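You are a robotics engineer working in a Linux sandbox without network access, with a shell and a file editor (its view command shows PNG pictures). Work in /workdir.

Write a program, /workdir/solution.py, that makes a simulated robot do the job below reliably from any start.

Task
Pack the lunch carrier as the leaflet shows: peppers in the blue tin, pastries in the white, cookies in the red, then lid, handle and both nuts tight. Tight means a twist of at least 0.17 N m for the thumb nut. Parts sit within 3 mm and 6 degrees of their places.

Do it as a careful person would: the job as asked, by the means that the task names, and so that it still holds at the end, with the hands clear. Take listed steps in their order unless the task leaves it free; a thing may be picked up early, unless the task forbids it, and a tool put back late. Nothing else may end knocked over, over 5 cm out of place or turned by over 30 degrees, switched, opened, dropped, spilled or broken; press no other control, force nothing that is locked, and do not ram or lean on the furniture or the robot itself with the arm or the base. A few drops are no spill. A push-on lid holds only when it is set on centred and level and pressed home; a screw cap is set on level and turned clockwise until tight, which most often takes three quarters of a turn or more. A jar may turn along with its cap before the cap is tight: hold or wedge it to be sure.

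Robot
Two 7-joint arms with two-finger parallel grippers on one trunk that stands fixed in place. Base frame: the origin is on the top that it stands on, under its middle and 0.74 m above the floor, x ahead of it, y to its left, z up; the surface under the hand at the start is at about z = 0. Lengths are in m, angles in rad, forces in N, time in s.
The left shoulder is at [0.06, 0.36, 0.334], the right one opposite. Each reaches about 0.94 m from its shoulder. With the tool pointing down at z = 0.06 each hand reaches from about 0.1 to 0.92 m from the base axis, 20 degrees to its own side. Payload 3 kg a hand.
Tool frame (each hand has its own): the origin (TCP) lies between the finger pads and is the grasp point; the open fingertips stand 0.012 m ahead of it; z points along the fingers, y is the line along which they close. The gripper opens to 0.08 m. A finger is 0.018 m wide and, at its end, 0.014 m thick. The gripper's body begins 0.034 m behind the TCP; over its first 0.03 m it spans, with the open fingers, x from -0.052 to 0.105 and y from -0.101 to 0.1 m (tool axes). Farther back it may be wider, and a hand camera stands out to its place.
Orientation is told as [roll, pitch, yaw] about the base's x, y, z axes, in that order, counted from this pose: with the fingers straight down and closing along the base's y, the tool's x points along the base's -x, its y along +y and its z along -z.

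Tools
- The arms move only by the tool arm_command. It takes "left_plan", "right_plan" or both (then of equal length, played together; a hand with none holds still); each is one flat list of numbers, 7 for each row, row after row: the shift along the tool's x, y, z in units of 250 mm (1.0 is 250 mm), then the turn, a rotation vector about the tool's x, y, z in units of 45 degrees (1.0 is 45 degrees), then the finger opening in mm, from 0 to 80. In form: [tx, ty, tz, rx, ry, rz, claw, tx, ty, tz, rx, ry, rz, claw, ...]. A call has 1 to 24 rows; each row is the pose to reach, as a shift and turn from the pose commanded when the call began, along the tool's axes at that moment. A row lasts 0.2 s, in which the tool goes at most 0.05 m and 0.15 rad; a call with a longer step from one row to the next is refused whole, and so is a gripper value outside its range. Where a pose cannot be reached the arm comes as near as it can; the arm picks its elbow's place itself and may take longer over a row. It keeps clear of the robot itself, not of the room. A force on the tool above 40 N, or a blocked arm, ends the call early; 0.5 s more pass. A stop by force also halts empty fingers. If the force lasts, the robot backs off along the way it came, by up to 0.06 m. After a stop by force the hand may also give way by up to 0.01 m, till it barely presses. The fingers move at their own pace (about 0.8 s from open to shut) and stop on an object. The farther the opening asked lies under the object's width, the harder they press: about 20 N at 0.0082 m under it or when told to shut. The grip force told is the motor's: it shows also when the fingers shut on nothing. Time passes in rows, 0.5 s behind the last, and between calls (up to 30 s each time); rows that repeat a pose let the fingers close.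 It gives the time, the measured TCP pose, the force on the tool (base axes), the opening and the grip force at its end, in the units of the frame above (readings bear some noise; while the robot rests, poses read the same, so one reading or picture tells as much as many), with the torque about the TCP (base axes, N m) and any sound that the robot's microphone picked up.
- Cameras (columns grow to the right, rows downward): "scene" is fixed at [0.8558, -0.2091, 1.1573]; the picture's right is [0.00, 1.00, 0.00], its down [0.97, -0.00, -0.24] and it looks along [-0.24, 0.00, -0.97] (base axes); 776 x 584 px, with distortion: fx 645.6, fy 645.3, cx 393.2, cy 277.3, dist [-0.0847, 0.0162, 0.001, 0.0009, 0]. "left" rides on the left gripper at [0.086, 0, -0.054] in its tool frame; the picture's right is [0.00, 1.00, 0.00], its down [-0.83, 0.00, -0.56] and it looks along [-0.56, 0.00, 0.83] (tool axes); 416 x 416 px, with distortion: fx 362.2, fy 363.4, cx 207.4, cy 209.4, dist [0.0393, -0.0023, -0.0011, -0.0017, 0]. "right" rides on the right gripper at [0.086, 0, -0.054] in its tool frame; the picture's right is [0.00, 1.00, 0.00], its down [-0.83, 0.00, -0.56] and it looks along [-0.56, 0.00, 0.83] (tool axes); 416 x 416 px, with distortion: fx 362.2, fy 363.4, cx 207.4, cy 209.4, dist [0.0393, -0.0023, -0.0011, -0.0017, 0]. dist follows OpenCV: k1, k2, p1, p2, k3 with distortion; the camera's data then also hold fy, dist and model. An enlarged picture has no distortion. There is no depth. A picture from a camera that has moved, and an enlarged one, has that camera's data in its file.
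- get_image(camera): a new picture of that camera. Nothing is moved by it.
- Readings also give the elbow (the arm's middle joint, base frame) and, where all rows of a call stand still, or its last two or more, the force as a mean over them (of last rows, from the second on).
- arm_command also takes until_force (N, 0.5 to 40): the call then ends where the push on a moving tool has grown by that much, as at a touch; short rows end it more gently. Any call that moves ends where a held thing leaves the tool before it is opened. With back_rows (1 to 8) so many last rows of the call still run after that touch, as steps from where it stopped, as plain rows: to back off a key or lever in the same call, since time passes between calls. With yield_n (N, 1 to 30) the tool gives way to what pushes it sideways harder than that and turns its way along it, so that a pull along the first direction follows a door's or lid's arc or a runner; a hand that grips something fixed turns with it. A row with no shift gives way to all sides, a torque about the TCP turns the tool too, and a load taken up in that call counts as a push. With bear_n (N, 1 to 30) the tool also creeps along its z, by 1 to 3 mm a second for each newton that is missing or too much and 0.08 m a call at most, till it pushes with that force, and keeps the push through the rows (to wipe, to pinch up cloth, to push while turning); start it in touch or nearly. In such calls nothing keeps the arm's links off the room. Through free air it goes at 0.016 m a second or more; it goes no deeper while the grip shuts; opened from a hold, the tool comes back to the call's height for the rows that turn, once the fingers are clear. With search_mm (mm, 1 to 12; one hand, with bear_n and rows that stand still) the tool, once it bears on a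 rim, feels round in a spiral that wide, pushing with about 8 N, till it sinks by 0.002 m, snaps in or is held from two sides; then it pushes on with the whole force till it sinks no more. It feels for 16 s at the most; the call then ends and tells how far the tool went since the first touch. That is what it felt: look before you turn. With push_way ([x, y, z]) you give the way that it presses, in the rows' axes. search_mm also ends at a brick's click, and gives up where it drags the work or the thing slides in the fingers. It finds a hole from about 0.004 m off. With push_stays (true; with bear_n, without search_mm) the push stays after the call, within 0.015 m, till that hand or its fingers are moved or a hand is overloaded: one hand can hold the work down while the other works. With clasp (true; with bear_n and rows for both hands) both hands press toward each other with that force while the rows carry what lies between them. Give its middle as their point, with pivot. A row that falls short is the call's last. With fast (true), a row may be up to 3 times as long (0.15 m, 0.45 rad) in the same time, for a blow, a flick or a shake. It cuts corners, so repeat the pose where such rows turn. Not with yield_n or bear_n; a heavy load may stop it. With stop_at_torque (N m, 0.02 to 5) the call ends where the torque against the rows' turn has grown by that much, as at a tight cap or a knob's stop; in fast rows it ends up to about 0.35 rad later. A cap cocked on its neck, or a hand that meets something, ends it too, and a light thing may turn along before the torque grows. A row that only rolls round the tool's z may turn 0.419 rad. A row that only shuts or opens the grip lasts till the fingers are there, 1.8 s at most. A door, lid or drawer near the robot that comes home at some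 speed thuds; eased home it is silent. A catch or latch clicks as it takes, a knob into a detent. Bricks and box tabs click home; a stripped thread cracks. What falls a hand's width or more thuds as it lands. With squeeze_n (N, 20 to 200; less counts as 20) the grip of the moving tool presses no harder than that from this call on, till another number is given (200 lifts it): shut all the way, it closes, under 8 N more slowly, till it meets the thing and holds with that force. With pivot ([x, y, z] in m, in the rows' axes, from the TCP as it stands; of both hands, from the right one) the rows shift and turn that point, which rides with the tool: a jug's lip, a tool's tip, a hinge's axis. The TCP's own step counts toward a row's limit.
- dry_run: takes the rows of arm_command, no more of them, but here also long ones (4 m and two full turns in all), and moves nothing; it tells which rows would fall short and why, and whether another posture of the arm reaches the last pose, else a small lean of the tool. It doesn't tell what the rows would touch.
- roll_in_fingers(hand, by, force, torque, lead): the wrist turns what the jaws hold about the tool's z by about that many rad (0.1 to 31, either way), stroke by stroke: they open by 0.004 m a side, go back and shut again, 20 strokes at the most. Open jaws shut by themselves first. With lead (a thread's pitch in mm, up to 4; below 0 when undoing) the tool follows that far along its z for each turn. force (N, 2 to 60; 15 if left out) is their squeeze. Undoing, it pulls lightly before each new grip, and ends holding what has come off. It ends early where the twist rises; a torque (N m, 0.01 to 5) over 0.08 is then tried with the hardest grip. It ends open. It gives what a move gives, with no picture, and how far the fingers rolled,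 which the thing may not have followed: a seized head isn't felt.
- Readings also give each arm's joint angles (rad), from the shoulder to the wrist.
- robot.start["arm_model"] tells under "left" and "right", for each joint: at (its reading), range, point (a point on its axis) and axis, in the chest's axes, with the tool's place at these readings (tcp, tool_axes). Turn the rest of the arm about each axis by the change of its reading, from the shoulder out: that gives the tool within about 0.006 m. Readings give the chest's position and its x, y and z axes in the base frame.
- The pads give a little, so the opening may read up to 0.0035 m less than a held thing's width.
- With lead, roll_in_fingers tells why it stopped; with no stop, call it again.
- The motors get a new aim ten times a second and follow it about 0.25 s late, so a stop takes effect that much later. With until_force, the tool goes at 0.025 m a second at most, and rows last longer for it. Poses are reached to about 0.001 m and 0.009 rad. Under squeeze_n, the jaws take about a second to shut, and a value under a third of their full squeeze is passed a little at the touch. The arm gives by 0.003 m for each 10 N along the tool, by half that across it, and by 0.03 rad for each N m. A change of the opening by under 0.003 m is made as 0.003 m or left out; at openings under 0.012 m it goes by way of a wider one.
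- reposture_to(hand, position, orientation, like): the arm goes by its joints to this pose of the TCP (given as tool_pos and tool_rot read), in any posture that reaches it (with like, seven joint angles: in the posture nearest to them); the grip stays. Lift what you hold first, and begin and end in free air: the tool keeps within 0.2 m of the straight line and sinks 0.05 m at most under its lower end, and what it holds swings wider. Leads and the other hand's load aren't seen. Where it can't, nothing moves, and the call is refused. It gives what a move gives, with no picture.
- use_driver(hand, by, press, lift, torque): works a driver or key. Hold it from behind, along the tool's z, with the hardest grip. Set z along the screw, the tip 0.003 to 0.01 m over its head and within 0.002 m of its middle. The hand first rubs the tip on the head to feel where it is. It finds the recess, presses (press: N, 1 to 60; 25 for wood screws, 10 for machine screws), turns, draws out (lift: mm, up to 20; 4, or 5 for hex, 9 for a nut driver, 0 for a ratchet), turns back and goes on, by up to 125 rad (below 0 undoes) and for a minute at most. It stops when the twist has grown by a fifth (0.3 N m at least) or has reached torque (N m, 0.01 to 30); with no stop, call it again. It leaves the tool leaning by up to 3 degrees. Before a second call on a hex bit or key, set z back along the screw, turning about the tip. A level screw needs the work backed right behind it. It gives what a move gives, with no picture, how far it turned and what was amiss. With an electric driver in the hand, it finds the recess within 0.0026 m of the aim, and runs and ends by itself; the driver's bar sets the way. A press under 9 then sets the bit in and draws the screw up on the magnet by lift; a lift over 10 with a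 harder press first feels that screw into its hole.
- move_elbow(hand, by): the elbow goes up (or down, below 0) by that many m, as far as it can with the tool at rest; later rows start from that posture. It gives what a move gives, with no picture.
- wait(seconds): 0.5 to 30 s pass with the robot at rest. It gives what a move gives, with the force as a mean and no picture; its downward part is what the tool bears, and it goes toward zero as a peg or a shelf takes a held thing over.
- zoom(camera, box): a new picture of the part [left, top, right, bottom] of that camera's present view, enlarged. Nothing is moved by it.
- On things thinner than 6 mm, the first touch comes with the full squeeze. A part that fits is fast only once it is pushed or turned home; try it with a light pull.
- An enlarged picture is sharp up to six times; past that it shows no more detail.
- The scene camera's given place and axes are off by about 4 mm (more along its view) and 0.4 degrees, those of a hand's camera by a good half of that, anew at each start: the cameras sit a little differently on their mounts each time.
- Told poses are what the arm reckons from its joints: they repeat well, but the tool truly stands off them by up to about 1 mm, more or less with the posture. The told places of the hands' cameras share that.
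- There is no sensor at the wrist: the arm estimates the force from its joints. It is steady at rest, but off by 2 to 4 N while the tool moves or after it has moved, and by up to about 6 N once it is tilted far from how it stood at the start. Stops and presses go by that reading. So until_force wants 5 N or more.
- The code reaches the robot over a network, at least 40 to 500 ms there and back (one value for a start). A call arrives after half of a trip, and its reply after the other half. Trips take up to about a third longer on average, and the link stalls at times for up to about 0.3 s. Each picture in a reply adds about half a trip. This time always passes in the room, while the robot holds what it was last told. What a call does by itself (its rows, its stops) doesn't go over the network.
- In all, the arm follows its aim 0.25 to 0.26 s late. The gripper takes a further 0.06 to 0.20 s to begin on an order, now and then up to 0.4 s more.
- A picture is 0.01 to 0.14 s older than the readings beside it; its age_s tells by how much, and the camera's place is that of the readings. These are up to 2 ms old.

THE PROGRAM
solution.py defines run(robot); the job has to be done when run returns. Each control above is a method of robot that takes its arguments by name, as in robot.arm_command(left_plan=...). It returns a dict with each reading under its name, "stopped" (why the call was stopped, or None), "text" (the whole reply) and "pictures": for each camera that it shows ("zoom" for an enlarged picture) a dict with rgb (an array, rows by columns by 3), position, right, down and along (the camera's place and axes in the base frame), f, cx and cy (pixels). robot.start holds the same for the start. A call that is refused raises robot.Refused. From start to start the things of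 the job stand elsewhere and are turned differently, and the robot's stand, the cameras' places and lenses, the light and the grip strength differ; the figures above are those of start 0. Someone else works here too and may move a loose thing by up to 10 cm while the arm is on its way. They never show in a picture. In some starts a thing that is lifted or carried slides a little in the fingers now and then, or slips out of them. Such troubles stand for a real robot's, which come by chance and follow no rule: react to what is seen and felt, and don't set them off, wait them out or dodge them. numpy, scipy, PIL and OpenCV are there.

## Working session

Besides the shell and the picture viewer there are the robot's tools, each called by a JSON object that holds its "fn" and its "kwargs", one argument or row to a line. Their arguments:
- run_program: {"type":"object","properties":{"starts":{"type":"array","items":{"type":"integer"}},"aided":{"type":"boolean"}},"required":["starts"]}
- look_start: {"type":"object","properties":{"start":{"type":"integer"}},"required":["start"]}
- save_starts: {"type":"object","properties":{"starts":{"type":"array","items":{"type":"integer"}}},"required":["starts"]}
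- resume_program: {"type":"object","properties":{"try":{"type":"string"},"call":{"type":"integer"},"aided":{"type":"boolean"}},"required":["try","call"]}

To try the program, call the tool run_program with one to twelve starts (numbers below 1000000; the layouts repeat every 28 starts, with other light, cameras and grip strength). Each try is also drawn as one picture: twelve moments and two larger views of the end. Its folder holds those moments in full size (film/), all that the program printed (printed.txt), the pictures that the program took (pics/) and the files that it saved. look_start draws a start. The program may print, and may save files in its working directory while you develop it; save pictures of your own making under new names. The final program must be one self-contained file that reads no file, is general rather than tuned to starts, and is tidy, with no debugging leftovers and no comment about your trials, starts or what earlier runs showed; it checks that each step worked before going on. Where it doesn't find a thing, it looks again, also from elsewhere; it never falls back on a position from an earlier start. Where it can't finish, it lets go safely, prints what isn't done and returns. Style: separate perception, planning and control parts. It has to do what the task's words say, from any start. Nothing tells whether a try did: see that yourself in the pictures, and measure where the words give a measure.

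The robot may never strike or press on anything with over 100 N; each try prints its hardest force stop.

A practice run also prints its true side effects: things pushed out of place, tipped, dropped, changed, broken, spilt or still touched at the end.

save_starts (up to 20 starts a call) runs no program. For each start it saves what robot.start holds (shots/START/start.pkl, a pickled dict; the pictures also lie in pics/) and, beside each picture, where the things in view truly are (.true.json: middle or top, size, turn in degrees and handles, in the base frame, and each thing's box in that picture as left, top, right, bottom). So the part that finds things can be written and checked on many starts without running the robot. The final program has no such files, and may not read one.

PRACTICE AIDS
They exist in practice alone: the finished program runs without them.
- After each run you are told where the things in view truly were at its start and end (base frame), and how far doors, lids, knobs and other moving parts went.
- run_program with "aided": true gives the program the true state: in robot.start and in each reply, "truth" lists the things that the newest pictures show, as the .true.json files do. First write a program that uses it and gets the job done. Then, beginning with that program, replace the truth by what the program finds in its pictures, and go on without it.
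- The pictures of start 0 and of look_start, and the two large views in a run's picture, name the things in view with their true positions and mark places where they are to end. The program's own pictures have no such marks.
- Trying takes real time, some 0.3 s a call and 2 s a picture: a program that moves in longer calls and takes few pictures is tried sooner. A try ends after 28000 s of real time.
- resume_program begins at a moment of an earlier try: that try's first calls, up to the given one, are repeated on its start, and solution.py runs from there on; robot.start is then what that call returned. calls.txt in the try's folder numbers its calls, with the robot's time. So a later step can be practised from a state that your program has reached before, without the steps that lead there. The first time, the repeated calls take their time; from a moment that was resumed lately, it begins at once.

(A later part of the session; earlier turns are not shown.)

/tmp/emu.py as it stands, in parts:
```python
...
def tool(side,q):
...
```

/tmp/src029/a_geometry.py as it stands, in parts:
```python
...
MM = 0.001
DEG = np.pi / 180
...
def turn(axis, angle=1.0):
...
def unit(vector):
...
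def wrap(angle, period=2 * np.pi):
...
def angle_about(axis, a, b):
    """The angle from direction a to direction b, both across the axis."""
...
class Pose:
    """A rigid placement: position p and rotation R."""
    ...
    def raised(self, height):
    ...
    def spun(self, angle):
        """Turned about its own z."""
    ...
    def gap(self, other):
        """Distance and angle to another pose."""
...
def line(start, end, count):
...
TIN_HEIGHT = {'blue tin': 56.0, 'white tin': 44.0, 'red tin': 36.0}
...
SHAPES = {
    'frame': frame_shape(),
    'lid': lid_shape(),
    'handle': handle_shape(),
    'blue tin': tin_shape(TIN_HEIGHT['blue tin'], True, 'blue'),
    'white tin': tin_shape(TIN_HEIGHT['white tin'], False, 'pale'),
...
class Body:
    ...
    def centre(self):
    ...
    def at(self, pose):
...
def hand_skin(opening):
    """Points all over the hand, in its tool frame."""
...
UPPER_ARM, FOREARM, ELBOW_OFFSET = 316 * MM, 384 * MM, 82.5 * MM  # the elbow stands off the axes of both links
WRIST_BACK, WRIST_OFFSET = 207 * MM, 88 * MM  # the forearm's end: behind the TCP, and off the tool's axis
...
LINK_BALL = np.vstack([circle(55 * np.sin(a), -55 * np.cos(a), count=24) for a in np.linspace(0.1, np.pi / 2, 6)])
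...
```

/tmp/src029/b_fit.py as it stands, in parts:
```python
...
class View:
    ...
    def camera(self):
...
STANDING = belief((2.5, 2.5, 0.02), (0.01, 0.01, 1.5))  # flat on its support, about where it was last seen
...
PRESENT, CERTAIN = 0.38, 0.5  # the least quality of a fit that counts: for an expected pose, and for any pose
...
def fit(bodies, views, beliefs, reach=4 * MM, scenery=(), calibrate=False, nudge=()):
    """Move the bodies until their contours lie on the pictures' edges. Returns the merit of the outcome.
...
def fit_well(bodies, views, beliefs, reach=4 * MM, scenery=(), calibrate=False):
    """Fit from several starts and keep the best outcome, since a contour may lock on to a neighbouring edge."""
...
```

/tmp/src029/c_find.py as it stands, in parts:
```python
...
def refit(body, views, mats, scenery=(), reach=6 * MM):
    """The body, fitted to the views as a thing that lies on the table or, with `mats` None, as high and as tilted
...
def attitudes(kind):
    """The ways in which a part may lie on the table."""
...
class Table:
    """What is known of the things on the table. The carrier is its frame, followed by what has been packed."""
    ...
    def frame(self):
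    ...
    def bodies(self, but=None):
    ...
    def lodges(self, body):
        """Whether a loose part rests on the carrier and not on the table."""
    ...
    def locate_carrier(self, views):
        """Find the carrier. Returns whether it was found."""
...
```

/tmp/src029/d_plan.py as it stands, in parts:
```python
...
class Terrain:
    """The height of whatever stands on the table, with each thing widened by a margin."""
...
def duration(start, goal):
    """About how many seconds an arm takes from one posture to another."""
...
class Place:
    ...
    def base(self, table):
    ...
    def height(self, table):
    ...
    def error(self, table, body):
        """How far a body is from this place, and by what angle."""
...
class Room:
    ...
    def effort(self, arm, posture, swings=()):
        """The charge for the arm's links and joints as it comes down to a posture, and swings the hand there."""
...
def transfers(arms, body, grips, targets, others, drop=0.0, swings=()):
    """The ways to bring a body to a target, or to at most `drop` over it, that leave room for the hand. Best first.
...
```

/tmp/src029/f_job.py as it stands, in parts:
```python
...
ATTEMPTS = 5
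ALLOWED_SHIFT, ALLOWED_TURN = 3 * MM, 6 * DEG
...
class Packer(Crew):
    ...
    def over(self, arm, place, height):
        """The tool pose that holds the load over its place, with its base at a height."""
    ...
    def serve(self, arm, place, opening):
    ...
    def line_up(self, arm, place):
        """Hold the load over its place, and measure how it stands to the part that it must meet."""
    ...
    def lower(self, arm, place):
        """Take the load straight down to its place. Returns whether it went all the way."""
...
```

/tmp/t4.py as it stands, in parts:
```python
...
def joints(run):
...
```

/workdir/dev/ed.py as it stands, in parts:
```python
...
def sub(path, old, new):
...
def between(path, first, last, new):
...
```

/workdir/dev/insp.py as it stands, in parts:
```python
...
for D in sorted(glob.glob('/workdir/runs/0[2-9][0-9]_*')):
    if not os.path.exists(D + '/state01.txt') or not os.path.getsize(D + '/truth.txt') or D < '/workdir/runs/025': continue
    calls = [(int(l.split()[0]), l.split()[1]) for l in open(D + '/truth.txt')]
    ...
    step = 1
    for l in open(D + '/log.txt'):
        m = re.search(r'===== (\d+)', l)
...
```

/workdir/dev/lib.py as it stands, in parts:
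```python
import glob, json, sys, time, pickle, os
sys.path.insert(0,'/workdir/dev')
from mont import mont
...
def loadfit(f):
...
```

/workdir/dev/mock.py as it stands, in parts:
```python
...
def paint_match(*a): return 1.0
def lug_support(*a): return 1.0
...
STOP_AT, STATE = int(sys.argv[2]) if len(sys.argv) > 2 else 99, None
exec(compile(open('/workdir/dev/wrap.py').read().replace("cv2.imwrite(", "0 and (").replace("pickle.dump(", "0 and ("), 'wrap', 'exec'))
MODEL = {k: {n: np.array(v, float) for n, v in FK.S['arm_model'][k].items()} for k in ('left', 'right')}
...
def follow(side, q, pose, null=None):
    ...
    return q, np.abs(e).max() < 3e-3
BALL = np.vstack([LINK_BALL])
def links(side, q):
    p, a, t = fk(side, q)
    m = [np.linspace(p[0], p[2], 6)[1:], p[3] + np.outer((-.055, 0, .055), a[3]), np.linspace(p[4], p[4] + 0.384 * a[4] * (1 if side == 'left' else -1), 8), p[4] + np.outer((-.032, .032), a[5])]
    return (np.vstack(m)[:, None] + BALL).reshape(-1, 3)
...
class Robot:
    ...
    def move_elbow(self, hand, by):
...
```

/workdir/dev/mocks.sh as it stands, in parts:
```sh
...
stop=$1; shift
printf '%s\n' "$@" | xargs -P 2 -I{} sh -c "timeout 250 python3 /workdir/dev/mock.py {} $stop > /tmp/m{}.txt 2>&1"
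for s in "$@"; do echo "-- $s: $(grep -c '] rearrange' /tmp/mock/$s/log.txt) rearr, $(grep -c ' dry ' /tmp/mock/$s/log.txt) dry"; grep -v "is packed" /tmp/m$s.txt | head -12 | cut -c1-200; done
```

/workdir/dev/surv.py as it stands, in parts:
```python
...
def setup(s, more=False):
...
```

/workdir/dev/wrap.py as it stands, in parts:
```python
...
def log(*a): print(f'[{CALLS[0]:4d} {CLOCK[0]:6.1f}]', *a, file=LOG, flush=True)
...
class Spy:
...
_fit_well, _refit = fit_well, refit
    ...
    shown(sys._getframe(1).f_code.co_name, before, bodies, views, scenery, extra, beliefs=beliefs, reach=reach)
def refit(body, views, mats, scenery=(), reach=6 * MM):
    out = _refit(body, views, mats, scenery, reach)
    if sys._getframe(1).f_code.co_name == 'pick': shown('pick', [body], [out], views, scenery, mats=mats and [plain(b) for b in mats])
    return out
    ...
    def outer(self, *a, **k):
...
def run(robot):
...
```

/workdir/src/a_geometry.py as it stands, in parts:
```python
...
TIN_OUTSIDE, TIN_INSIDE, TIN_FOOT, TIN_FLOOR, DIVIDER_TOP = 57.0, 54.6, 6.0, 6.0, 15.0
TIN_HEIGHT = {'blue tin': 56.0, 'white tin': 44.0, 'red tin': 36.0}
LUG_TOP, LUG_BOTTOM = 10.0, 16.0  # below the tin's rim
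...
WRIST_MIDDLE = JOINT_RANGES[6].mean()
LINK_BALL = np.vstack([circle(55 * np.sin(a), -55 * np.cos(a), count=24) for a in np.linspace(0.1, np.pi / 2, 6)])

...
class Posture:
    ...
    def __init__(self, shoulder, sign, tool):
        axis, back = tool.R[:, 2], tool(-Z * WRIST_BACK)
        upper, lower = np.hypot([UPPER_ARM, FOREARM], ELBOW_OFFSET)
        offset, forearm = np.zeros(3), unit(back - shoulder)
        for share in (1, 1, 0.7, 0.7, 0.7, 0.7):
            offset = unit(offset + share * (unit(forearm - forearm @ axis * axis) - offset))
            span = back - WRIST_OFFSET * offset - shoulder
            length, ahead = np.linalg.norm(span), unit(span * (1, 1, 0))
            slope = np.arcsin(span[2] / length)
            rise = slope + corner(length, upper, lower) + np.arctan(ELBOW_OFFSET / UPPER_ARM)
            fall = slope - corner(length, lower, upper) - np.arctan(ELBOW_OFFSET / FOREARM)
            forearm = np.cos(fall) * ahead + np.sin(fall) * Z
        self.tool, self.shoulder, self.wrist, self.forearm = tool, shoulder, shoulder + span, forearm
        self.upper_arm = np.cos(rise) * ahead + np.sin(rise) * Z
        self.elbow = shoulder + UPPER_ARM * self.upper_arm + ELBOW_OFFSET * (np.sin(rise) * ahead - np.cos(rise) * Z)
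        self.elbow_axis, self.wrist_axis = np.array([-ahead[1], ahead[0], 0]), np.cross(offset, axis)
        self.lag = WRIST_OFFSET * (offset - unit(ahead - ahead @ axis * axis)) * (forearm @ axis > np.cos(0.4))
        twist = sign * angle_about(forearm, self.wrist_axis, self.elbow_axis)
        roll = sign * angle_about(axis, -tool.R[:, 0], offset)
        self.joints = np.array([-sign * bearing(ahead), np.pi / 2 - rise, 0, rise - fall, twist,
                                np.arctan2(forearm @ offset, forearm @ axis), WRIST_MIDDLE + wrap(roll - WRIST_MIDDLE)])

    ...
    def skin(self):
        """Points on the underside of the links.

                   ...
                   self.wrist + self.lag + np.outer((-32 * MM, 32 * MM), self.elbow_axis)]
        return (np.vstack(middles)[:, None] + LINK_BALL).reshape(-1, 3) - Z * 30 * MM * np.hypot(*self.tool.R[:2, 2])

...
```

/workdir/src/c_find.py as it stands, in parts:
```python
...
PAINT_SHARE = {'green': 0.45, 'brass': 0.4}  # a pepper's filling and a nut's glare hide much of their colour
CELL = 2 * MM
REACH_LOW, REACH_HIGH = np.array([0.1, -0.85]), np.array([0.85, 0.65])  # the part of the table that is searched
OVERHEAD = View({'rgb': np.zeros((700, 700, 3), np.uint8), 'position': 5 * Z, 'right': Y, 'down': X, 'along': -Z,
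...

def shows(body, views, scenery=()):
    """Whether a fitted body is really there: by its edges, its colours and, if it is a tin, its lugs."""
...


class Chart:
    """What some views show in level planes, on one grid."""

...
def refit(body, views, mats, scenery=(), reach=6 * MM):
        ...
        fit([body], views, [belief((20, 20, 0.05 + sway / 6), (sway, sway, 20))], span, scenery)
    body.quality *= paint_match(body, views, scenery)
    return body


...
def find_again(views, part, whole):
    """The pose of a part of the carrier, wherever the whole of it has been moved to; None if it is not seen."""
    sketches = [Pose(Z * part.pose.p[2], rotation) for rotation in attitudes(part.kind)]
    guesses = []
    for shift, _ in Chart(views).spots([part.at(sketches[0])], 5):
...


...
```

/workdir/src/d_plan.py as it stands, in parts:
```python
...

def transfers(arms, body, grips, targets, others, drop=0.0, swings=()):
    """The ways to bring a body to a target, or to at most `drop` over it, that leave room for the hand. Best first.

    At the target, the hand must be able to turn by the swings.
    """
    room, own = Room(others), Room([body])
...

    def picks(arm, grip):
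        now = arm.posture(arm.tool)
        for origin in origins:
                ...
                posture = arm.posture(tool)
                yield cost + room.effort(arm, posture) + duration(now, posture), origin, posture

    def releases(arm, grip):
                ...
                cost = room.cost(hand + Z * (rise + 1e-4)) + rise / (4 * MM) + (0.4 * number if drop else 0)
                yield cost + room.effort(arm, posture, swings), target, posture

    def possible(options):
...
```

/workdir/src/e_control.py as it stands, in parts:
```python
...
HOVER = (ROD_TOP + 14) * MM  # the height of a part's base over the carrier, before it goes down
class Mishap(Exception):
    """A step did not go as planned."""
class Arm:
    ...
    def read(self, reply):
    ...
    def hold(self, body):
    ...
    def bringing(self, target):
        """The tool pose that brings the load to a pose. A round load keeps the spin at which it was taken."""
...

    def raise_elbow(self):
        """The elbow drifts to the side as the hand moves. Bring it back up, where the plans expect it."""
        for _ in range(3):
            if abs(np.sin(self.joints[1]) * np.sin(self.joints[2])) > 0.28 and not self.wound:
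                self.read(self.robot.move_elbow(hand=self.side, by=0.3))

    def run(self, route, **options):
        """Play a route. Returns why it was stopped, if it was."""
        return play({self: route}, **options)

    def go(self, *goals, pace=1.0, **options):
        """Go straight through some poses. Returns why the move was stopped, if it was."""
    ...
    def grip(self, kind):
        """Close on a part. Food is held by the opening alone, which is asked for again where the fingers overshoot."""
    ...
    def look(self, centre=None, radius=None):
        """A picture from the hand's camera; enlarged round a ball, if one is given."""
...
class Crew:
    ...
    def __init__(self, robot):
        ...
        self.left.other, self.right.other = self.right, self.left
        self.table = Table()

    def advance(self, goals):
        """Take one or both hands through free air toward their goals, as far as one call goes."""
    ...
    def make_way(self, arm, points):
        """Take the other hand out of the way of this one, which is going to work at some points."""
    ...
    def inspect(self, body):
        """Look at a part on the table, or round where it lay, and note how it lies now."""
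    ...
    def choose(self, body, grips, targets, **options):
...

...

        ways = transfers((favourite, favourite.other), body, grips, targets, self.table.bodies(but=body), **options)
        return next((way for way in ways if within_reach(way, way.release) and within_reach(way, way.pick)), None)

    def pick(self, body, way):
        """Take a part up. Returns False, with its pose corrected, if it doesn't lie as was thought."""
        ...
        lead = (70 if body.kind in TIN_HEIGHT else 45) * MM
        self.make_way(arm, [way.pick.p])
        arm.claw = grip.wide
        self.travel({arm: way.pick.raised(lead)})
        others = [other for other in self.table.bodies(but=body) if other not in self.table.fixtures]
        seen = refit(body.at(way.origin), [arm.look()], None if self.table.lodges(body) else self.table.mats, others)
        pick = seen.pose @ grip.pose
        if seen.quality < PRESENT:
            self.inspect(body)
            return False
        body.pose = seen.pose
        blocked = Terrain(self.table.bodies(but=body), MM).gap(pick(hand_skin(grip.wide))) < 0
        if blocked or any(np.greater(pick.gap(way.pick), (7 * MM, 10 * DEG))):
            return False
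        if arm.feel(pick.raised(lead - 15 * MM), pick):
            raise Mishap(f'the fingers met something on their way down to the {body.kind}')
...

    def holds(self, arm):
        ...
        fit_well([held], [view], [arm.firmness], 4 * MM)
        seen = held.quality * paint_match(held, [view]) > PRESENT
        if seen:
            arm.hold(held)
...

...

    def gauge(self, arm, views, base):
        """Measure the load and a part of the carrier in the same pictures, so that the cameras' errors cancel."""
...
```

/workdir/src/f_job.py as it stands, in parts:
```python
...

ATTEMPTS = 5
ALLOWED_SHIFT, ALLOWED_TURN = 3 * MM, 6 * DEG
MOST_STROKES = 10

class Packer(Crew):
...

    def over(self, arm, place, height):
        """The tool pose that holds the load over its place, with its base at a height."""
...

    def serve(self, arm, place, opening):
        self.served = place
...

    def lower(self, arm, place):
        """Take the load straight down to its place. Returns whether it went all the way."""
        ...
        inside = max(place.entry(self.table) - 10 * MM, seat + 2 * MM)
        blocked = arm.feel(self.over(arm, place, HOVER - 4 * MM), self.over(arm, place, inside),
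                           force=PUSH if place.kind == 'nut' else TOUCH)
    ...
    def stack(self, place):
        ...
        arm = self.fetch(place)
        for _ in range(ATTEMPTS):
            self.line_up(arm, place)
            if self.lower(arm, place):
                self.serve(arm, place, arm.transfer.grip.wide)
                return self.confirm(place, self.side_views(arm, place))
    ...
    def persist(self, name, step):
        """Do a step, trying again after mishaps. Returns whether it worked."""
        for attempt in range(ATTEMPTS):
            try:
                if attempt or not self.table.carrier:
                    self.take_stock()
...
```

```bash
cd /workdir; cat > /tmp/q3.py <<'EOF'
import sys, re; sys.path.insert(0,'/workdir/dev')
from lib import *
np.set_printoptions(precision=1, suppress=True)
def divided(kind):
    s = SHAPES[kind]
    e = [line((x, -52, 15), (x, 52, 15), 26) for x in (-1.4, 1.4)]
    if kind != 'white tin': e += [line((-52, x, 15), (52, x, 15), 26) for x in (-1.4, 1.4)]
    return replace(s, edges=s.edges + e)
for d in sorted(glob.glob('/workdir/runs/02[7-9]_start*')):
    T = [(int(l.split(' ', 1)[0]), eval(l.split(' ', 2)[2])) for l in open(d + '/truth.txt')]
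    for l in open(d + '/log.txt'):
        m = re.match(r'\[\s*(\d+).*fit(\d+) (gauge|pick) \| (\w+) tin', l)
        if not m: continue
        n = int(m.group(1)); F = loadfit(f'{d}/fit{m.group(2)}_{m.group(3)}.pkl')
        def truth(name): return next((t for k, ts in T[::-1] if k <= n for t in ts if t[0].startswith(name) and (name == 'carrier' or 'tin' in t[0])), None)
        t, fr = truth(m.group(4)), truth('carrier')
        if not t: continue
        out = []
        for shape in (SHAPES[m.group(4) + ' tin'], divided(m.group(4) + ' tin')):
            B = [b.at(b.pose) for b in F['bodies']]; B[0].shape = shape
            for v in F['views']: v.slip = np.zeros(3)
            if m.group(3) == 'gauge':
                fit_well(B, F['views'], F['beliefs'], F['reach'], F['scenery']); b = B[0]
                err = wrap((b.pose.yaw - B[1].pose.yaw) - (t[2] - fr[2]) * DEG, np.pi) / DEG
            else:
                b = refit(B[0], F['views'], F['mats'], F['scenery']); err = wrap(b.pose.yaw - t[2] * DEG, np.pi) / DEG
            out.append(f'yaw err {err:5.1f} xy {(b.centre[:2] - t[1][:2]) / MM} q {b.quality:.2f} tilt {b.pose.tilt / DEG:.1f}/{t[3]}')
        print(d[-11:], m.group(2), m.group(3)[:4], m.group(4)[:3], ' || '.join(out), flush=True)
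EOF
timeout 550 python3 /tmp/q3.py > /tmp/q3.txt; grep gaug /tmp/q3.txt | cut -c1-170; grep -c pick /tmp/q3.txt
```

```text
027_start13 005 gaug blu yaw err  -0.8 xy [-0.5 -0.9] q 0.63 tilt 0.8/1 || yaw err  -0.9 xy [-0.5 -0.9] q 0.63 tilt 0.8/1
027_start13 027 gaug whi yaw err   0.5 xy [-1.2 -0.3] q 0.57 tilt 0.3/0 || yaw err   0.5 xy [-1.2 -0.3] q 0.57 tilt 0.2/0
027_start13 040 gaug red yaw err  -0.2 xy [-0.7 -0.3] q 0.60 tilt 2.3/1 || yaw err   0.4 xy [0.4 0.2] q 0.56 tilt 0.8/1
027_start17 005 gaug blu yaw err   0.5 xy [0.2 0.1] q 0.68 tilt 0.6/1 || yaw err   0.5 xy [0.2 0.1] q 0.67 tilt 0.6/1
027_start17 026 gaug whi yaw err   0.5 xy [-0.2  0.2] q 0.55 tilt 0.6/1 || yaw err   0.4 xy [-0.2  0.3] q 0.55 tilt 0.7/1
027_start17 039 gaug red yaw err  -0.5 xy [-0.4 -1.3] q 0.69 tilt 0.8/1 || yaw err  -0.4 xy [-0.3 -1.4] q 0.72 tilt 0.8/1
027_start22 005 gaug blu yaw err   0.2 xy [0.8 0.7] q 0.65 tilt 0.4/0 || yaw err   0.2 xy [0.8 0.7] q 0.65 tilt 0.4/0
027_start22 027 gaug whi yaw err  -0.1 xy [0.6 1.6] q 0.56 tilt 0.8/1 || yaw err  -0.1 xy [0.6 1.6] q 0.56 tilt 0.7/1
027_start22 040 gaug red yaw err  -0.5 xy [0.3 0.7] q 0.64 tilt 1.8/2 || yaw err  -0.5 xy [0.3 0.7] q 0.64 tilt 1.7/2
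027_start27 005 gaug blu yaw err  -0.5 xy [-0.1  0.3] q 0.62 tilt 1.4/0 || yaw err  -0.6 xy [-0.1  0.3] q 0.61 tilt 1.3/0
027_start27 029 gaug whi yaw err  -0.5 xy [-0.8 -0.2] q 0.62 tilt 0.4/0 || yaw err  -3.5 xy [-1.  -0.4] q 0.63 tilt 0.4/0
027_start27 042 gaug red yaw err   0.1 xy [-0.3 -0.5] q 0.68 tilt 1.1/1 || yaw err  -0.8 xy [-0.3 -0.4] q 0.69 tilt 0.8/1
028_start16 009 gaug blu yaw err  -0.5 xy [-0.3 -0.1] q 0.68 tilt 0.7/0 || yaw err  -0.6 xy [-0.3 -0.1] q 0.68 tilt 0.7/0
028_start16 032 gaug whi yaw err   0.2 xy [-0.3 -0.4] q 0.58 tilt 0.7/1 || yaw err   0.2 xy [-0.4 -0.4] q 0.57 tilt 0.8/1
028_start16 052 gaug red yaw err   0.0 xy [ 1.2 -0.8] q 0.65 tilt 2.3/2 || yaw err  -0.0 xy [ 1.2 -0.8] q 0.64 tilt 2.4/2
028_start18 005 gaug blu yaw err   0.2 xy [-0.1 -0. ] q 0.59 tilt 0.4/0 || yaw err   0.2 xy [-0.1 -0. ] q 0.58 tilt 0.4/0
/028_start2 006 gaug blu yaw err   0.3 xy [0.4 0.3] q 0.70 tilt 0.3/0 || yaw err   0.3 xy [0.4 0.3] q 0.69 tilt 0.3/0
/028_start2 035 gaug whi yaw err  32.6 xy [-0.1 -0.7] q 0.42 tilt 0.4/0 || yaw err  34.0 xy [-0.2 -0.8] q 0.43 tilt 0.3/0
/028_start6 005 gaug blu yaw err   0.4 xy [0.2 0.4] q 0.67 tilt 0.3/0 || yaw err   0.4 xy [0.2 0.4] q 0.66 tilt 0.3/0
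/028_start6 026 gaug whi yaw err   0.5 xy [-0.3  0.5] q 0.57 tilt 0.4/0 || yaw err   0.5 xy [-0.3  0.7] q 0.54 tilt 0.3/0
/028_start6 040 gaug red yaw err   0.3 xy [-0.5  0.8] q 0.59 tilt 1.2/1 || yaw err   0.4 xy [-0.5  0.8] q 0.58 tilt 1.3/1
029_start29 005 gaug blu yaw err   0.4 xy [-0.4  0.3] q 0.57 tilt 0.6/1 || yaw err   0.4 xy [-0.4  0.4] q 0.57 tilt 0.6/1
029_start30 005 gaug blu yaw err  -0.2 xy [0.4 0.3] q 0.73 tilt 0.5/0 || yaw err  -0.2 xy [0.4 0.3] q 0.72 tilt 0.5/0
029_start33 005 gaug blu yaw err   0.1 xy [-0.9  0.1] q 0.60 tilt 0.3/0 || yaw err   0.1 xy [-0.9  0.1] q 0.59 tilt 0.3/0
029_start46 005 gaug blu yaw err   0.7 xy [0.2 0.1] q 0.64 tilt 0.8/1 || yaw err   0.6 xy [0.2 0.1] q 0.64 tilt 0.7/1
029_start46 031 gaug whi yaw err   0.9 xy [-0.  -0.9] q 0.58 tilt 0.6/0 || yaw err   0.8 xy [-0.1 -0.9] q 0.59 tilt 0.7/0
029_start46 044 gaug red yaw err   2.3 xy [ 0.1 -1.3] q 0.76 tilt 0.6/1 || yaw err   0.7 xy [ 0.1 -1. ] q 0.69 tilt 1.5/1
029_start46 045 gaug red yaw err   3.2 xy [ 0.4 -0.3] q 0.75 tilt 0.1/1 || yaw err   0.9 xy [0.4 0. ] q 0.69 tilt 1.2/1
029_start46 046 gaug red yaw err   3.3 xy [ 0.8 -0.6] q 0.74 tilt 0.3/1 || yaw err   1.1 xy [ 0.6 -0.1] q 0.68 tilt 1.5/1
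029_start46 047 gaug red yaw err   3.0 xy [ 0.6 -1.2] q 0.74 tilt 1.2/2 || yaw err   0.6 xy [ 0.5 -0.8] q 0.68 tilt 2.5/2
029_start46 048 gaug red yaw err   2.9 xy [ 0.9 -0.7] q 0.72 tilt 0.4/1 || yaw err   0.7 xy [ 0.7 -0.3] q 0.67 tilt 1.7/1
029_start46 052 gaug red yaw err   2.4 xy [ 0.1 -0.8] q 0.60 tilt 0.8/1 || yaw err   0.8 xy [-0.5 -0.8] q 0.60 tilt 0.4/1
029_start46 053 gaug red yaw err   2.2 xy [ 0.4 -0.8] q 0.63 tilt 0.1/1 || yaw err   1.0 xy [ 0.3 -0.8] q 0.61 tilt 0.7/1
029_start46 054 gaug red yaw err   3.4 xy [ 0.5 -0.3] q 0.62 tilt 0.3/1 || yaw err   0.2 xy [ 0.3 -0.4] q 0.64 tilt 1.6/1
029_start46 055 gaug red yaw err   2.5 xy [0.3 0.4] q 0.62 tilt 0.2/1 || yaw err   2.3 xy [0.2 0.4] q 0.61 tilt 0.2/1
029_start46 056 gaug red yaw err   2.8 xy [0.2 0.2] q 0.62 tilt 0.1/1 || yaw err   2.2 xy [0.1 0.1] q 0.60 tilt 0.3/1
029_start46 060 gaug red yaw err  -0.3 xy [0.8 1. ] q 0.68 tilt 0.8/1 || yaw err  -0.4 xy [0.8 1. ] q 0.67 tilt 0.8/1
33
```

```bash
cd /workdir; cat > /tmp/e30.py <<'EOF'
import sys; sys.path.insert(0, '/workdir/dev')
from ed import *
# forearm bulge
sub(A, "LINK_BALL = ", "FOREARM_BULGE = np.array([  # the forearm bulges toward the robot's middle: back from its end, and sideways\n    (0, 0), (0, 40), (0, 82), (80, 70), (160, 50), (240, 25)]) * MM\nLINK_BALL = ")
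sub(A, """        self.elbow_axis, self.wrist_axis = np.array([-ahead[1], ahead[0], 0]), np.cross(offset, axis)
        self.lag = WRIST_OFFSET * (offset - unit(ahead - ahead @ axis * axis)) * (forearm @ axis > np.cos(0.4))
        twist = sign * angle_about(forearm, self.wrist_axis, self.elbow_axis)
""", """        self.elbow_axis, wrist_axis = np.array([-ahead[1], ahead[0], 0]), np.cross(offset, axis)
        self.forearm_ends = [(self.wrist, -sign * wrist_axis)]
        if forearm @ axis > np.cos(0.4):  # a nearly straight wrist may also stay on the shoulder's side
            self.forearm_ends.append((back - WRIST_OFFSET * unit(ahead - ahead @ axis * axis), -sign * self.elbow_axis))
        twist = sign * angle_about(forearm, wrist_axis, self.elbow_axis)
""")
between(A, '        """Points on the underside of the links.', "        return (np.vstack(middles)", '''        """Points on the underside of the links. The more the hand leans, the lower they may hang."""
        middles = [self.shoulder + np.outer(np.linspace(0.3, 1, 5) * UPPER_ARM, self.upper_arm),
                   self.elbow + np.outer((-55 * MM, 0, 55 * MM), self.elbow_axis),
                   self.wrist - np.outer(np.linspace(0.1, 1, 7) * FOREARM, self.forearm),
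                   *(end + FOREARM_BULGE @ (-self.forearm, sideways) for end, sideways in self.forearm_ends)]
''')
EOF
cat dev/ed.py
```

```text
A, B, C, D, E, F = [f'/workdir/src/{n}.py' for n in ('a_geometry', 'b_fit', 'c_find', 'd_plan', 'e_control', 'f_job')]
def sub(path, old, new):
    s = open(path).read()
    assert s.count(old) == 1, (path, old, s.count(old))
    open(path, 'w').write(s.replace(old, new))
def between(path, first, last, new):
    s = open(path).read()
    assert s.count(first) == 1, (path, first, s.count(first))
    a = s.index(first); b = s.index(last, a) if last else len(s)
    open(path, 'w').write(s[:a] + new + s[b:])
```

```bash
cd /workdir; cat >> /tmp/e30.py <<'EOF'
# carrier yaw
sub(C, "for rotation in attitudes(part.kind)]\n    guesses = []", "for rotation in attitudes('frame')]\n    guesses = []")
# colours in the hand's shadow
sub(C, "CELL = 2 * MM\n", "SHADED = 0.7  # the least that a colour match counts for close under the hand, whose shadow changes the colours\nCELL = 2 * MM\n")
between(C, "def shows(body, views, scenery=()):", "class Chart:", '''def turned_right(body, views, scenery=()):
    return body.kind not in TIN_HEIGHT or lug_support(body, views, scenery) > 0.25


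def shows(body, views, scenery=(), least_paint=0.0):
    """Whether a fitted body is really there, by its edges and its colours."""
    return body.quality * max(least_paint, paint_match(body, views, scenery)) > PRESENT


''')
sub(C, "def refit(body, views, mats, scenery=(), reach=6 * MM):", "def refit(body, views, mats, scenery=(), reach=6 * MM, least_paint=0.0):")
sub(C, "    body.quality *= paint_match(body, views, scenery)\n    return body\n", "    body.quality *= max(least_paint, paint_match(body, views, scenery))\n    return body\n")
sub(E, """        seen = refit(body.at(way.origin), [arm.look()], None if self.table.lodges(body) else self.table.mats, others)
""", """        mats = None if self.table.lodges(body) else self.table.mats
        seen = refit(body.at(way.origin), [arm.look()], mats, others, least_paint=SHADED)
""")
sub(E, "        seen = held.quality * paint_match(held, [view]) > PRESENT\n", "        seen = shows(held, [view], least_paint=SHADED)\n")
between(E, "    def gauge(self, arm, views, base):", None, '''    def track(self, base, seen, views, scenery):
        """Take note of where a part of the carrier has been seen."""
        if seen.quality < PRESENT or not turned_right(seen, views, scenery):
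            raise Mishap('the carrier is not where it was seen')
        self.table.follow(base, seen.pose)

    def gauge(self, arm, views, base):
        """Measure the load and a part of the carrier in the same pictures, so that the cameras' errors cancel."""
        held, seen = arm.carried, base.at(base.pose)
        scenery = [body for body in self.table.carrier if body is not base]
        fit_well([held, seen], views, [arm.firmness, STANDING], 3.5 * MM, scenery)
        self.track(base, seen, views, [held, *scenery])
        if not shows(held, views, [seen, *scenery], SHADED) or not turned_right(held, views, [seen, *scenery]):
            raise Mishap(f'the {held.kind} is not held as was thought')
        arm.hold(held)
''')
sub(F, """        if seen.quality < PRESENT:
            raise Mishap('the carrier is not where it was seen')
        self.table.follow(base, seen.pose)
        shift, angle = place.error(self.table, part)
        if not shows(part, views, [seen, *scenery]) or shift > ALLOWED_SHIFT or angle > ALLOWED_TURN:
""", """        self.track(base, seen, views, [part, *scenery])
        shift, angle = place.error(self.table, part)
        present = shows(part, views, [seen, *scenery]) and turned_right(part, views, [seen, *scenery])
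        if not present or shift > ALLOWED_SHIFT or angle > ALLOWED_TURN:
""")
# do not repeat what has failed; keep out of the watcher's sight line
sub(D, "def transfers(arms, body, grips, targets, others, drop=0.0, swings=()):", "def transfers(arms, body, grips, targets, others, tried=(), drop=0.0, swings=()):")
sub(D, """    At the target, the hand must be able to turn by the swings.
""", """    At the target, the hand must be able to turn by the swings, and should not hide the part from the other hand's camera.
    Ways like those that have been tried are liked less.
""")
sub(D, """    def picks(arm, grip):
""", """    def worn(arm, tool):
        return 4.0 * sum(way.arm is arm and all(np.less(tool.gap(pose), (15 * MM, 25 * DEG)))
                         for way in tried for pose in (way.pick, way.release))

    def picks(arm, grip):
""")
sub(D, "yield cost + room.effort(arm, posture) + duration(now, posture), origin, posture", "yield cost + worn(arm, tool) + room.effort(arm, posture) + duration(now, posture), origin, posture")
sub(D, """                yield cost + room.effort(arm, posture, swings), target, posture
""", """                hiding = max(0.0, arm.sign * (target.p - tool.p)[1] - 20 * MM) / (4 * MM)
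                yield cost + hiding + worn(arm, tool) + room.effort(arm, posture, swings), target, posture
""")
sub(E, """        self.table = Table()
""", """        self.table = Table()
        self.tried = []  # the ways in which the present step has been set about
""")
sub(E, "self.table.bodies(but=body), **options)", "self.table.bodies(but=body), self.tried, **options)")
sub(E, """        self.make_way(arm, [way.pick.p])
        arm.claw = grip.wide
""", """        self.tried.append(way)
        self.make_way(arm, [way.pick.p])
        arm.claw = grip.wide
""")
sub(F, """        for attempt in range(ATTEMPTS):
            try:
""", """        self.tried = []
        for attempt in range(ATTEMPTS):
            try:
""")
# yaw search
sub(F, "ATTEMPTS = 5\n", "ATTEMPTS = 5\nSKEWS = np.array([0, 0, 2.5, -2.5, 0]) * DEG  # a part's yaw in the fingers is what the cameras measure worst\n")
between(F, "    def over(self, arm, place, height):", "    def serve(", '''    def over(self, arm, place, height, skew=0.0):
        """The tool pose that holds the load over its place, with its base at a height."""
        target = self.target(arm, place)
        return arm.bringing(target.raised(height - target.p[2]).spun(skew))

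''')
sub(F, "    def lower(self, arm, place):", "    def lower(self, arm, place, skew):")
sub(F, "self.over(arm, place, HOVER - 4 * MM), self.over(arm, place, inside),", "self.over(arm, place, HOVER - 4 * MM, skew), self.over(arm, place, inside, skew),")
sub(F, """        for _ in range(ATTEMPTS):
            self.line_up(arm, place)
            if self.lower(arm, place):
""", """        for skew in SKEWS:
            self.line_up(arm, place)
            if self.lower(arm, place, skew):
""")
# elbow
between(E, "    def raise_elbow(self):", "    def run(self, route", '''    def raise_elbow(self):
        """The elbow drifts to the side as the hand moves. Bring it back up, where the plans expect it.

        An upper arm that leans back has to be held closer to that, or it winds round on its way forward.
        """
        for _ in range(3):
            aside = abs(np.sin(self.joints[1]) * np.sin(self.joints[2]))
            if aside > (0.28 if self.joints[1] > 0 else 0.18) and not self.wound:
                self.read(self.robot.move_elbow(hand=self.side, by=0.3))

''')
sub('/workdir/dev/wrap.py', """def refit(body, views, mats, scenery=(), reach=6 * MM):
    out = _refit(body, views, mats, scenery, reach)""", """def refit(body, views, mats, scenery=(), reach=6 * MM, least_paint=0.0):
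    out = _refit(body, views, mats, scenery, reach, least_paint)""")
sub('/workdir/dev/mock.py', "p[4] + np.outer((-.032, .032), a[5])]", "p[4] + FOREARM_BULGE @ (a[4] * (1 if side == 'left' else -1), a[5] * INWARD[side])]")
sub('/workdir/dev/mock.py', "BALL = np.vstack([LINK_BALL])", "BALL = np.vstack([LINK_BALL])\nINWARD = {k: -np.sign(MODEL[k]['axis'][5][1]) * (1 if k == 'left' else -1) for k in MODEL}")
EOF
python3 /tmp/e30.py; cat dev/mocks.sh; cat dev/surv.py; ls v/det*.pkl | tr '\n' ' '; cat dev/det.py
```

```text
#!/bin/bash
# mocks.sh stop starts...
export OMP_NUM_THREADS=1 OPENBLAS_NUM_THREADS=1
stop=$1; shift
printf '%s\n' "$@" | xargs -P 2 -I{} sh -c "timeout 250 python3 /workdir/dev/mock.py {} $stop > /tmp/m{}.txt 2>&1"
for s in "$@"; do echo "-- $s: $(grep -c '] rearrange' /tmp/mock/$s/log.txt) rearr, $(grep -c ' dry ' /tmp/mock/$s/log.txt) dry"; grep -v "is packed" /tmp/m$s.txt | head -12 | cut -c1-200; done
"""surv.py [regex] : re-run locate_parts on the cached surveys and compare with the truth"""
import os; os.environ['OMP_NUM_THREADS'] = os.environ['OPENBLAS_NUM_THREADS'] = '1'
import sys, re; sys.path.insert(0,'/workdir/dev')
from lib import *
cv2.setNumThreads(1)
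S = pickle.load(open('/workdir/v/surveys.pkl', 'rb'))
def setup(s, more=False):
    V = [loadview(f, Pose(*s['arms']['left' if 'left' in f else 'right'][:2])) for f in s['files'] + (s['more'] if more else [])]
    for k in range(0, len(V) - 1, 2):
        for a, b in ((k, k + 1), (k + 1, k)): V[a].blinds += [(so, p, 2 * MM) for so, p in hand_pieces(tool_of(V[b]), 0.08)]
    T = Table(); T.carrier = [unplain(t) for t in s['carrier']]; T.fixtures = [unplain(t) for t in s['fixtures']]
    return V, T
mid = lambda b: b.pose((b.shape.skin.min(0) + b.shape.skin.max(0)) / 2)
def judge(s):
    V, T = setup(s)
    t0 = time.process_time(); ok = T.locate_parts(V); out = []
    fr = [t for t in s['truth'] if t[0] == 'frame']
    truth = [t for t in s['truth'] if t[0] != 'frame' and np.linalg.norm((t[1] - (fr[0][1] if fr else T.frame.centre))[:2]) > 0.085]
    used = set()
    for k, c, yaw, tilt in truth:
        cand = [b for b in T.loose if b.kind == k and np.linalg.norm((mid(b) - c)[:2]) < 0.02]
        if not cand: out.append(f'{k} MISSING at {c} tilt {tilt}'); continue
        b = cand[0]; used.add(b); e = np.linalg.norm((mid(b) - c)[:2]) / MM
        dy = 0 if b.shape.round or b.fallen else wrap(b.pose.yaw / DEG - yaw, 180)
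        if e > 6.5 or abs(dy) > 3 or abs(b.pose.tilt / DEG - tilt) > 8 or b.quality < 0.5: out.append(f"{k} err {e:.1f} yaw {dy:.1f} tilt {b.pose.tilt / DEG:.0f}/{tilt} q{b.quality:.2f}")
    out += [f'EXTRA {fmt(b)}' for b in T.loose if b not in used and b.kind != 'nut'] + [f'nut {b.pose.p[0]:.2f},{b.pose.p[1]:.2f} t{b.pose.tilt/DEG:.0f} q{b.quality:.2f}' for b in T.loose if b.kind == 'nut' and (b.quality < 0.6 or b.pose.tilt > 3*DEG)]
    return f"{s['name']} {ok} cpu {time.process_time() - t0:.0f} " + '; '.join(out)
if __name__ == '__main__':
    from multiprocessing import Pool
    with Pool(2) as p:
        for r in p.imap(judge, [s for s in S if re.search((sys.argv + ['.'])[1], s['name'])]): print(r, flush=True)
v/det0.pkl v/det1.pkl v/det10.pkl v/det11.pkl v/det12.pkl v/det13.pkl v/det14.pkl v/det15.pkl v/det16.pkl v/det17.pkl v/det18.pkl v/det2.pkl v/det20.pkl v/det22.pkl v/det25.pkl v/det26.pkl v/det27.pkl v/det3.pkl v/det4.pkl v/det5.pkl v/det6.pkl v/det7.pkl v/det8.pkl v/det9.pkl """state01.txt -> v/detN.pkl, and compare with the truth"""
import sys, pickle, json, glob, numpy as np
exec(''.join(open(f).read() for f in sorted(glob.glob('/workdir/src/[a-c]_*.py'))))
NAMES = {'carrier frame': 'frame', 'blue food tin': 'blue tin', 'white food tin': 'white tin', 'red food tin': 'red tin', 'stuffed pepper': 'pepper', 'coiled pastry': 'pastry', 'syrup cookie': 'cookie', 'carrier lid': 'lid', 'carrier handle': 'handle'}
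for run in sys.argv[1:]:
    s = int(run.split('start')[1]) % 28
    st = eval(open(f'{run}/state01.txt').read().replace('np.float64', ''))
    pickle.dump({k: [(t[0], np.array(t[1]), np.array(t[2])) for t in v] for k, v in st['table'].items()}, open(f'/workdir/v/det{s}.pkl', 'wb'))
    bodies = [Body(t[0], Pose(t[1], t[2])) for v in st['table'].values() for t in v]
    T = json.load(open(glob.glob(f'/workdir/shots/{s}/pics/*scene.true.json')[0])); T = T if isinstance(T, list) else T.get('things', T)
    out = []
    for t in T:
        k = NAMES.get(t['name'])
        if not k: continue
        c = [b for b in bodies if b.kind == k]
        if not c: out.append(f'{k} MISSING'); continue
        mid = lambda b: b.pose((b.shape.skin.min(0) + b.shape.skin.max(0)) / 2)
        b = min(c, key=lambda b: np.linalg.norm(mid(b) - t['centre'])); e = np.linalg.norm((mid(b) - t['centre'])[:2]) / MM
        dy = 0 if b.shape.round or b.fallen else wrap(b.pose.yaw / DEG - t['yaw'], 180)
        if e > 2.5 or abs(dy) > 2.5 or abs(b.pose.tilt / DEG - t['tilt']) > 5: out.append(f"{k} err {e:.1f} yaw {dy:.1f} tilt {b.pose.tilt / DEG:.0f}/{t['tilt']}")
    print(s, len(bodies), 'nuts', [(int(b.pose.p[0] / MM), int(b.pose.p[1] / MM), int(b.pose.tilt / DEG)) for b in bodies if b.kind == 'nut'], '; '.join(out))
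```

```bash
cd /workdir; python3 - <<'EOF'
import sys; sys.path.insert(0, '/workdir/dev')
from ed import *
sub(E, """        self.tried.append(way)
        self.make_way(arm, [way.pick.p])
""", """        self.make_way(arm, [way.pick.p])
""")
sub(E, """        pick = seen.pose @ grip.pose
        if seen.quality < PRESENT:
            self.inspect(body)
            return False
        body.pose = seen.pose
        blocked = Terrain(self.table.bodies(but=body), MM).gap(pick(hand_skin(grip.wide))) < 0
        if blocked or any(np.greater(pick.gap(way.pick), (7 * MM, 10 * DEG))):
            return False
""", """        if seen.quality < PRESENT:
            self.tried.append(way)
            self.inspect(body)
            return False
        body.pose, pick = seen.pose, seen.pose @ grip.pose
        if any(np.greater(pick.gap(way.pick), (7 * MM, 10 * DEG))):
            return False
        self.tried.append(way)
        if Terrain(self.table.bodies(but=body), MM).gap(pick(hand_skin(grip.wide))) < 0:
            return False
""")
EOF
cat dev/survcache.py; ls runs/029_start29/pics | head -30 | tr '\n' ' '; grep -n "survey" runs/029_start29/log.txt runs/029_start46/log.txt | head
```

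```text
"""Collect all surveys of aided runs with their truth -> v/surveys.pkl"""
import sys, re; sys.path.insert(0,'/workdir/dev')
from lib import *
NAMES = {'carrier frame': 'frame', 'blue food tin': 'blue tin', 'white food tin': 'white tin', 'red food tin': 'red tin', 'stuffed pepper': 'pepper', 'coiled pastry': 'pastry', 'syrup cookie': 'cookie', 'carrier lid': 'lid', 'carrier handle': 'handle', 'thumb nut': 'nut'}
out = []
for D in sorted(glob.glob('/workdir/runs/0[2-9][0-9]_*')):
    if not os.path.exists(D + '/state01.txt') or not os.path.getsize(D + '/truth.txt'): continue
    L = open(D + '/log.txt').read().split('\n')
    TR = [(int(l.split()[0]), eval(l.split(' ', 2)[2])) for l in open(D + '/truth.txt')]
    pics = [f for f in sorted(glob.glob(D + '/pics/*.png'), key=lambda f: int(os.path.basename(f).split('_')[0])) if 'scene' not in f and '000_' not in f]
    pos = [np.array(json.load(open(f[:-4]+'.json'))['position']) for f in pics]
    want = [(eye_pose(np.array([*t[0][0][:2], 0]), t[0][0][2], 0, t[0][0][3]*DEG) @ CAMERA).p for t in TOURS]
    firsts, seconds = ([k for k, f in enumerate(pics) if 'left' in f and np.linalg.norm(pos[k] - w) < 0.01] for w in want)
    step, n = 1, -1
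    for i, l in enumerate(L):
        m = re.search(r'===== (\d+)', l)
        if m: step = int(m.group(1))
        if re.search(r'\] survey$', l): n += 1; begin = int(l[1:5])
        if 'survey ->' in l and n < len(firsts):
            end = int(l[1:5]); st = eval(open(f'{D}/state{step:02d}.txt').read().replace('np.float64', ''))
            fs = pics[firsts[n]:firsts[n]+6]
            nxt = [k for k in seconds if firsts[n] < k < (firsts[n+1] if n + 1 < len(firsts) else 1e9)]
            T = {}
            for c, ts in TR:
                if begin < c <= end:
                    for t in ts:
                        if t[0] in NAMES and not any(k[0] == t[0] and np.linalg.norm(np.subtract(k[1], t[1])) < 0.01 for k in T): T[(t[0], tuple(t[1]))] = (NAMES[t[0]], np.array(t[1]), t[2], t[3])
            out.append(dict(name=f'{os.path.basename(D)}@{end}', files=fs, more=pics[nxt[0]:nxt[0]+6] if nxt else [], arms=st['arms'], truth=list(T.values()), carrier=st['table']['carrier'], fixtures=st['table']['fixtures']))
pickle.dump(out, open('/workdir/v/surveys.pkl', 'wb'))
print(len(out), [(s['name'], len(s['more'])) for s in out])
000_left.json 000_left.png 000_right.json 000_right.png 000_scene.json 000_scene.png 002_left.json 002_left.png 003_right.json 003_right.png 006_left.json 006_left.png 007_right.json 007_right.png 009_left.json 009_left.png 010_right.json 010_right.png 014_zoom.json 014_zoom.png 017_zoom.json 017_zoom.png 021_zoom.json 021_zoom.png 025_zoom.json 025_zoom.png 028_zoom.json 028_zoom.png 030_zoom.json 030_zoom.png runs/029_start29/log.txt:2:[   0    0.0] survey
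runs/029_start29/log.txt:17:[  24   52.8] survey -> 
runs/029_start29/log.txt:249:[ 169  384.9] survey
runs/029_start29/log.txt:255:[ 180  401.1] survey -> 
runs/029_start29/log.txt:306:[ 201  468.1] survey
runs/029_start29/log.txt:314:[ 220  490.2] survey -> 
runs/029_start29/log.txt:365:[ 241  531.5] survey
runs/029_start29/log.txt:373:[ 260  552.0] survey -> 
runs/029_start29/log.txt:423:[ 280  593.0] survey
runs/029_start29/log.txt:427:[ 289  605.2] survey -> 
```

```bash
cd /workdir; python3 dev/survcache.py | cut -c1-2000; cat > dev/carr.py <<'EOF'
"""carr.py [regex]: re-run locate_carrier (from a displaced belief) on the cached surveys"""
import sys; sys.path.insert(0, '/workdir/dev')
from surv import *
def judge2(s):
    V, T = setup(s); n = len(T.carrier)
    T.follow(T.frame, Pose(T.frame.pose.p + (0.05, -0.06, 0), turn(Z, T.frame.pose.yaw + 0.7)))
    t0 = time.process_time(); ok = T.locate_carrier(V)
    fr = [t for t in s['truth'] if t[0] == 'frame']
    return f"{s['name']} {n} {ok} cpu {time.process_time() - t0:.0f} " + (f"err {(T.frame.pose.p - fr[0][1])[:2] / MM} yaw {wrap(T.frame.pose.yaw / DEG - fr[0][2], 180):.1f}" if fr else '')
from multiprocessing import Pool
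np.set_printoptions(precision=1)
with Pool(2) as p:
    for r in p.imap(judge2, [s for s in S if len(s['carrier']) > 1 and re.search((sys.argv + ['.'])[1], s['name'])]): print(r, flush=True)
EOF
timeout 500 python3 dev/carr.py
```

```text
87 [('022_start0@32', 6), ('022_start0@140', 0), ('022_start10@22', 0), ('022_start13@23', 0), ('022_start13@203', 0), ('022_start13@226', 0), ('022_start13@249', 0), ('022_start22@23', 0), ('022_start22@248', 0), ('022_start22@305', 0), ('022_start22@362', 0), ('024_start11@24', 0), ('024_start12@24', 0), ('024_start14@24', 0), ('024_start15@25', 0), ('024_start16@24', 0), ('024_start2@34', 6), ('024_start3@25', 0), ('024_start4@25', 0), ('024_start5@24', 0), ('024_start6@25', 0), ('024_start7@24', 0), ('024_start9@24', 0), ('025_start11@24', 0), ('025_start11@254', 0), ('025_start11@382', 0), ('025_start11@449', 0), ('025_start13@24', 0), ('025_start13@197', 0), ('025_start13@224', 0), ('025_start13@247', 0), ('025_start13@402', 0), ('025_start13@418', 0), ('025_start13@433', 0), ('025_start14@24', 0), ('025_start22@25', 0), ('025_start22@251', 0), ('025_start22@279', 6), ('025_start22@326', 6), ('025_start22@348', 6), ('025_start22@370', 6), ('027_start13@24', 0), ('027_start13@384', 0), ('027_start13@399', 0), ('027_start13@416', 0), ('027_start17@25', 0), ('027_start17@380', 0), ('027_start22@25', 0), ('027_start22@518', 0), ('027_start22@552', 0), ('027_start22@599', 0), ('027_start27@24', 0), ('027_start27@519', 0), ('028_start16@24', 0), ('028_start16@47', 0), ('028_start16@249', 0), ('028_start16@274', 0), ('028_start16@375', 0), ('028_start18@25', 0), ('028_start2@35', 6), ('028_start2@152', 6), ('028_start2@174', 6), ('028_start2@188', 0), ('028_start2@306', 6), ('028_start2@319', 0), ('028_start2@333', 0), ('028_start2@348',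 0), ('028_start6@25', 0), ('029_start29@24', 0), ('029_start29@180', 0), ('029_start29@220', 6), ('029_start29@260', 6), ('029_start29@289', 0), ('029_start30@24', 0), ('029_start30@175', 6), ('029_start30@254', 0), ('029_start30@334', 0), ('029_start30@414', 0), ('029_start33@34', 6), ('029_start33@139', 6), ('029_start33@160', 0), ('029_start33@190', 6), ('029_start33@219', 6), ('029_start46@24', 0), ('029_start46@143', 0), ('029_s
022_start0@140 4 True cpu 2 err [0.7 0.7] yaw 0.6
022_start13@203 9 True cpu 5 err [-1.9  0.1] yaw 0.3
022_start13@226 9 True cpu 5 err [-1.7  0.3] yaw 0.4
022_start13@249 9 True cpu 4 err [-1.9  0.2] yaw 0.4
022_start22@248 9 True cpu 4 err [-0.2 -1. ] yaw 0.4
022_start22@305 9 True cpu 2 err [-0. -1.] yaw 0.5
022_start22@362 9 True cpu 4 err [-0.2 -0.9] yaw 0.4
025_start11@254 5 True cpu 1 err [-2.1 -1. ] yaw -0.1
025_start11@382 9 True cpu 4 err [-1.1 -0.4] yaw -0.1
025_start11@449 11 True cpu 5 err [-0.9 -0.1] yaw -0.0
025_start13@197 9 True cpu 4 err [-1.6 -0.1] yaw 0.1
025_start13@224 9 True cpu 5 err [-1.7 -0. ] yaw 0.2
025_start13@247 9 True cpu 3 err [-1.8  0.2] yaw 0.1
025_start13@402 15 True cpu 3 err [-1.5  0.2] yaw -0.0
025_start13@418 15 True cpu 4 err [-1.6  0.3] yaw -0.0
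025_start13@433 15 True cpu 2 err [-1.5  0.4] yaw 0.1
025_start22@251 12 True cpu 4 err [ 0.2 -0.7] yaw 0.3
025_start22@279 12 True cpu 5 err [ 0.4 -0.5] yaw 0.2
025_start22@326 13 True cpu 5 err [ 0.4 -0.7] yaw 0.3
025_start22@348 13 True cpu 5 err [ 0.3 -0.7] yaw 0.3
025_start22@370 13 True cpu 4 err [ 0.1 -0.5] yaw 0.3
027_start13@384 17 True cpu 2 err [-1.8 -0.2] yaw -0.5
027_start13@399 17 True cpu 3 err [-1.6 -0.1] yaw -0.4
027_start13@416 17 True cpu 3 err [-1.7 -0.2] yaw -0.4
027_start17@380 17 True cpu 4 err [ 0.6 -0.4] yaw -0.8
027_start22@518 18 True cpu 3 err [ 0.6 -1. ] yaw 0.2
027_start22@552 18 True cpu 4 err [ 1.7 -2.1] yaw -0.2
027_start22@599 18 True cpu 7 err [ 1.8 -0.6] yaw 1.0
027_start27@519 18 True cpu 7 err [-1.4  0.1] yaw 0.1
028_start16@249 9 True cpu 2 err [-1.9 -0.9] yaw -0.1
028_start16@274 9 True cpu 3 err [-1.8 -0.8] yaw -0.1
028_start16@375 13 True cpu 4 err [-1.5 -0.4] yaw 0.2
028_start2@152 5 True cpu 3 err [-0.   1.5] yaw 0.0
028_start2@174 5 True cpu 2 err [-0.2  1.5] yaw 0.0
028_start2@188 5 True cpu 3 err [0.  1.5] yaw -0.0
028_start2@306 7 True cpu 4 err [-0.1  1.6] yaw -0.0
028_start2@319 7 True cpu 4 err [-0.1  1.4] yaw -0.0
028_start2@333 7 True cpu 4 err [0.  1.4] yaw -0.0
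028_start2@348 7 True cpu 4 err [0.1 1.5] yaw -0.0
029_start29@180 5 True cpu 1 err [-0.2 -0.8] yaw -0.3
029_start29@220 5 True cpu 1 err [-0.4 -0.9] yaw -0.3
029_start29@260 5 True cpu 1 err [-0.1 -1. ] yaw -0.2
029_start29@289 5 True cpu 2 err [-0.2 -0.7] yaw -0.2
029_start30@175 5 True cpu 1 err [-1.1  0.2] yaw -0.2
029_start30@254 5 True cpu 2 err [-1.2  0.3] yaw -0.1
029_start30@334 5 True cpu 1 err [-1.3  0.1] yaw -0.1
029_start30@414 5 True cpu 2 err [-1.1  0.3] yaw -0.2
029_start33@139 4 True cpu 1 err [-0.9  0.3] yaw -0.1
029_start33@160 4 True cpu 1 err [-0.6 -0.3] yaw 0.3
029_start33@190 4 True cpu 1 err [-0.9  0.3] yaw -0.0
029_start33@219 4 True cpu 1 err [-1.2 -0.4] yaw 0.3
029_start46@143 5 True cpu 2 err [-0.6  2.2] yaw -0.4
029_start46@275 9 True cpu 5 err [-0.5  3.1] yaw 0.2
029_start46@329 9 True cpu 5 err [-0.4  3.2] yaw 0.1
```

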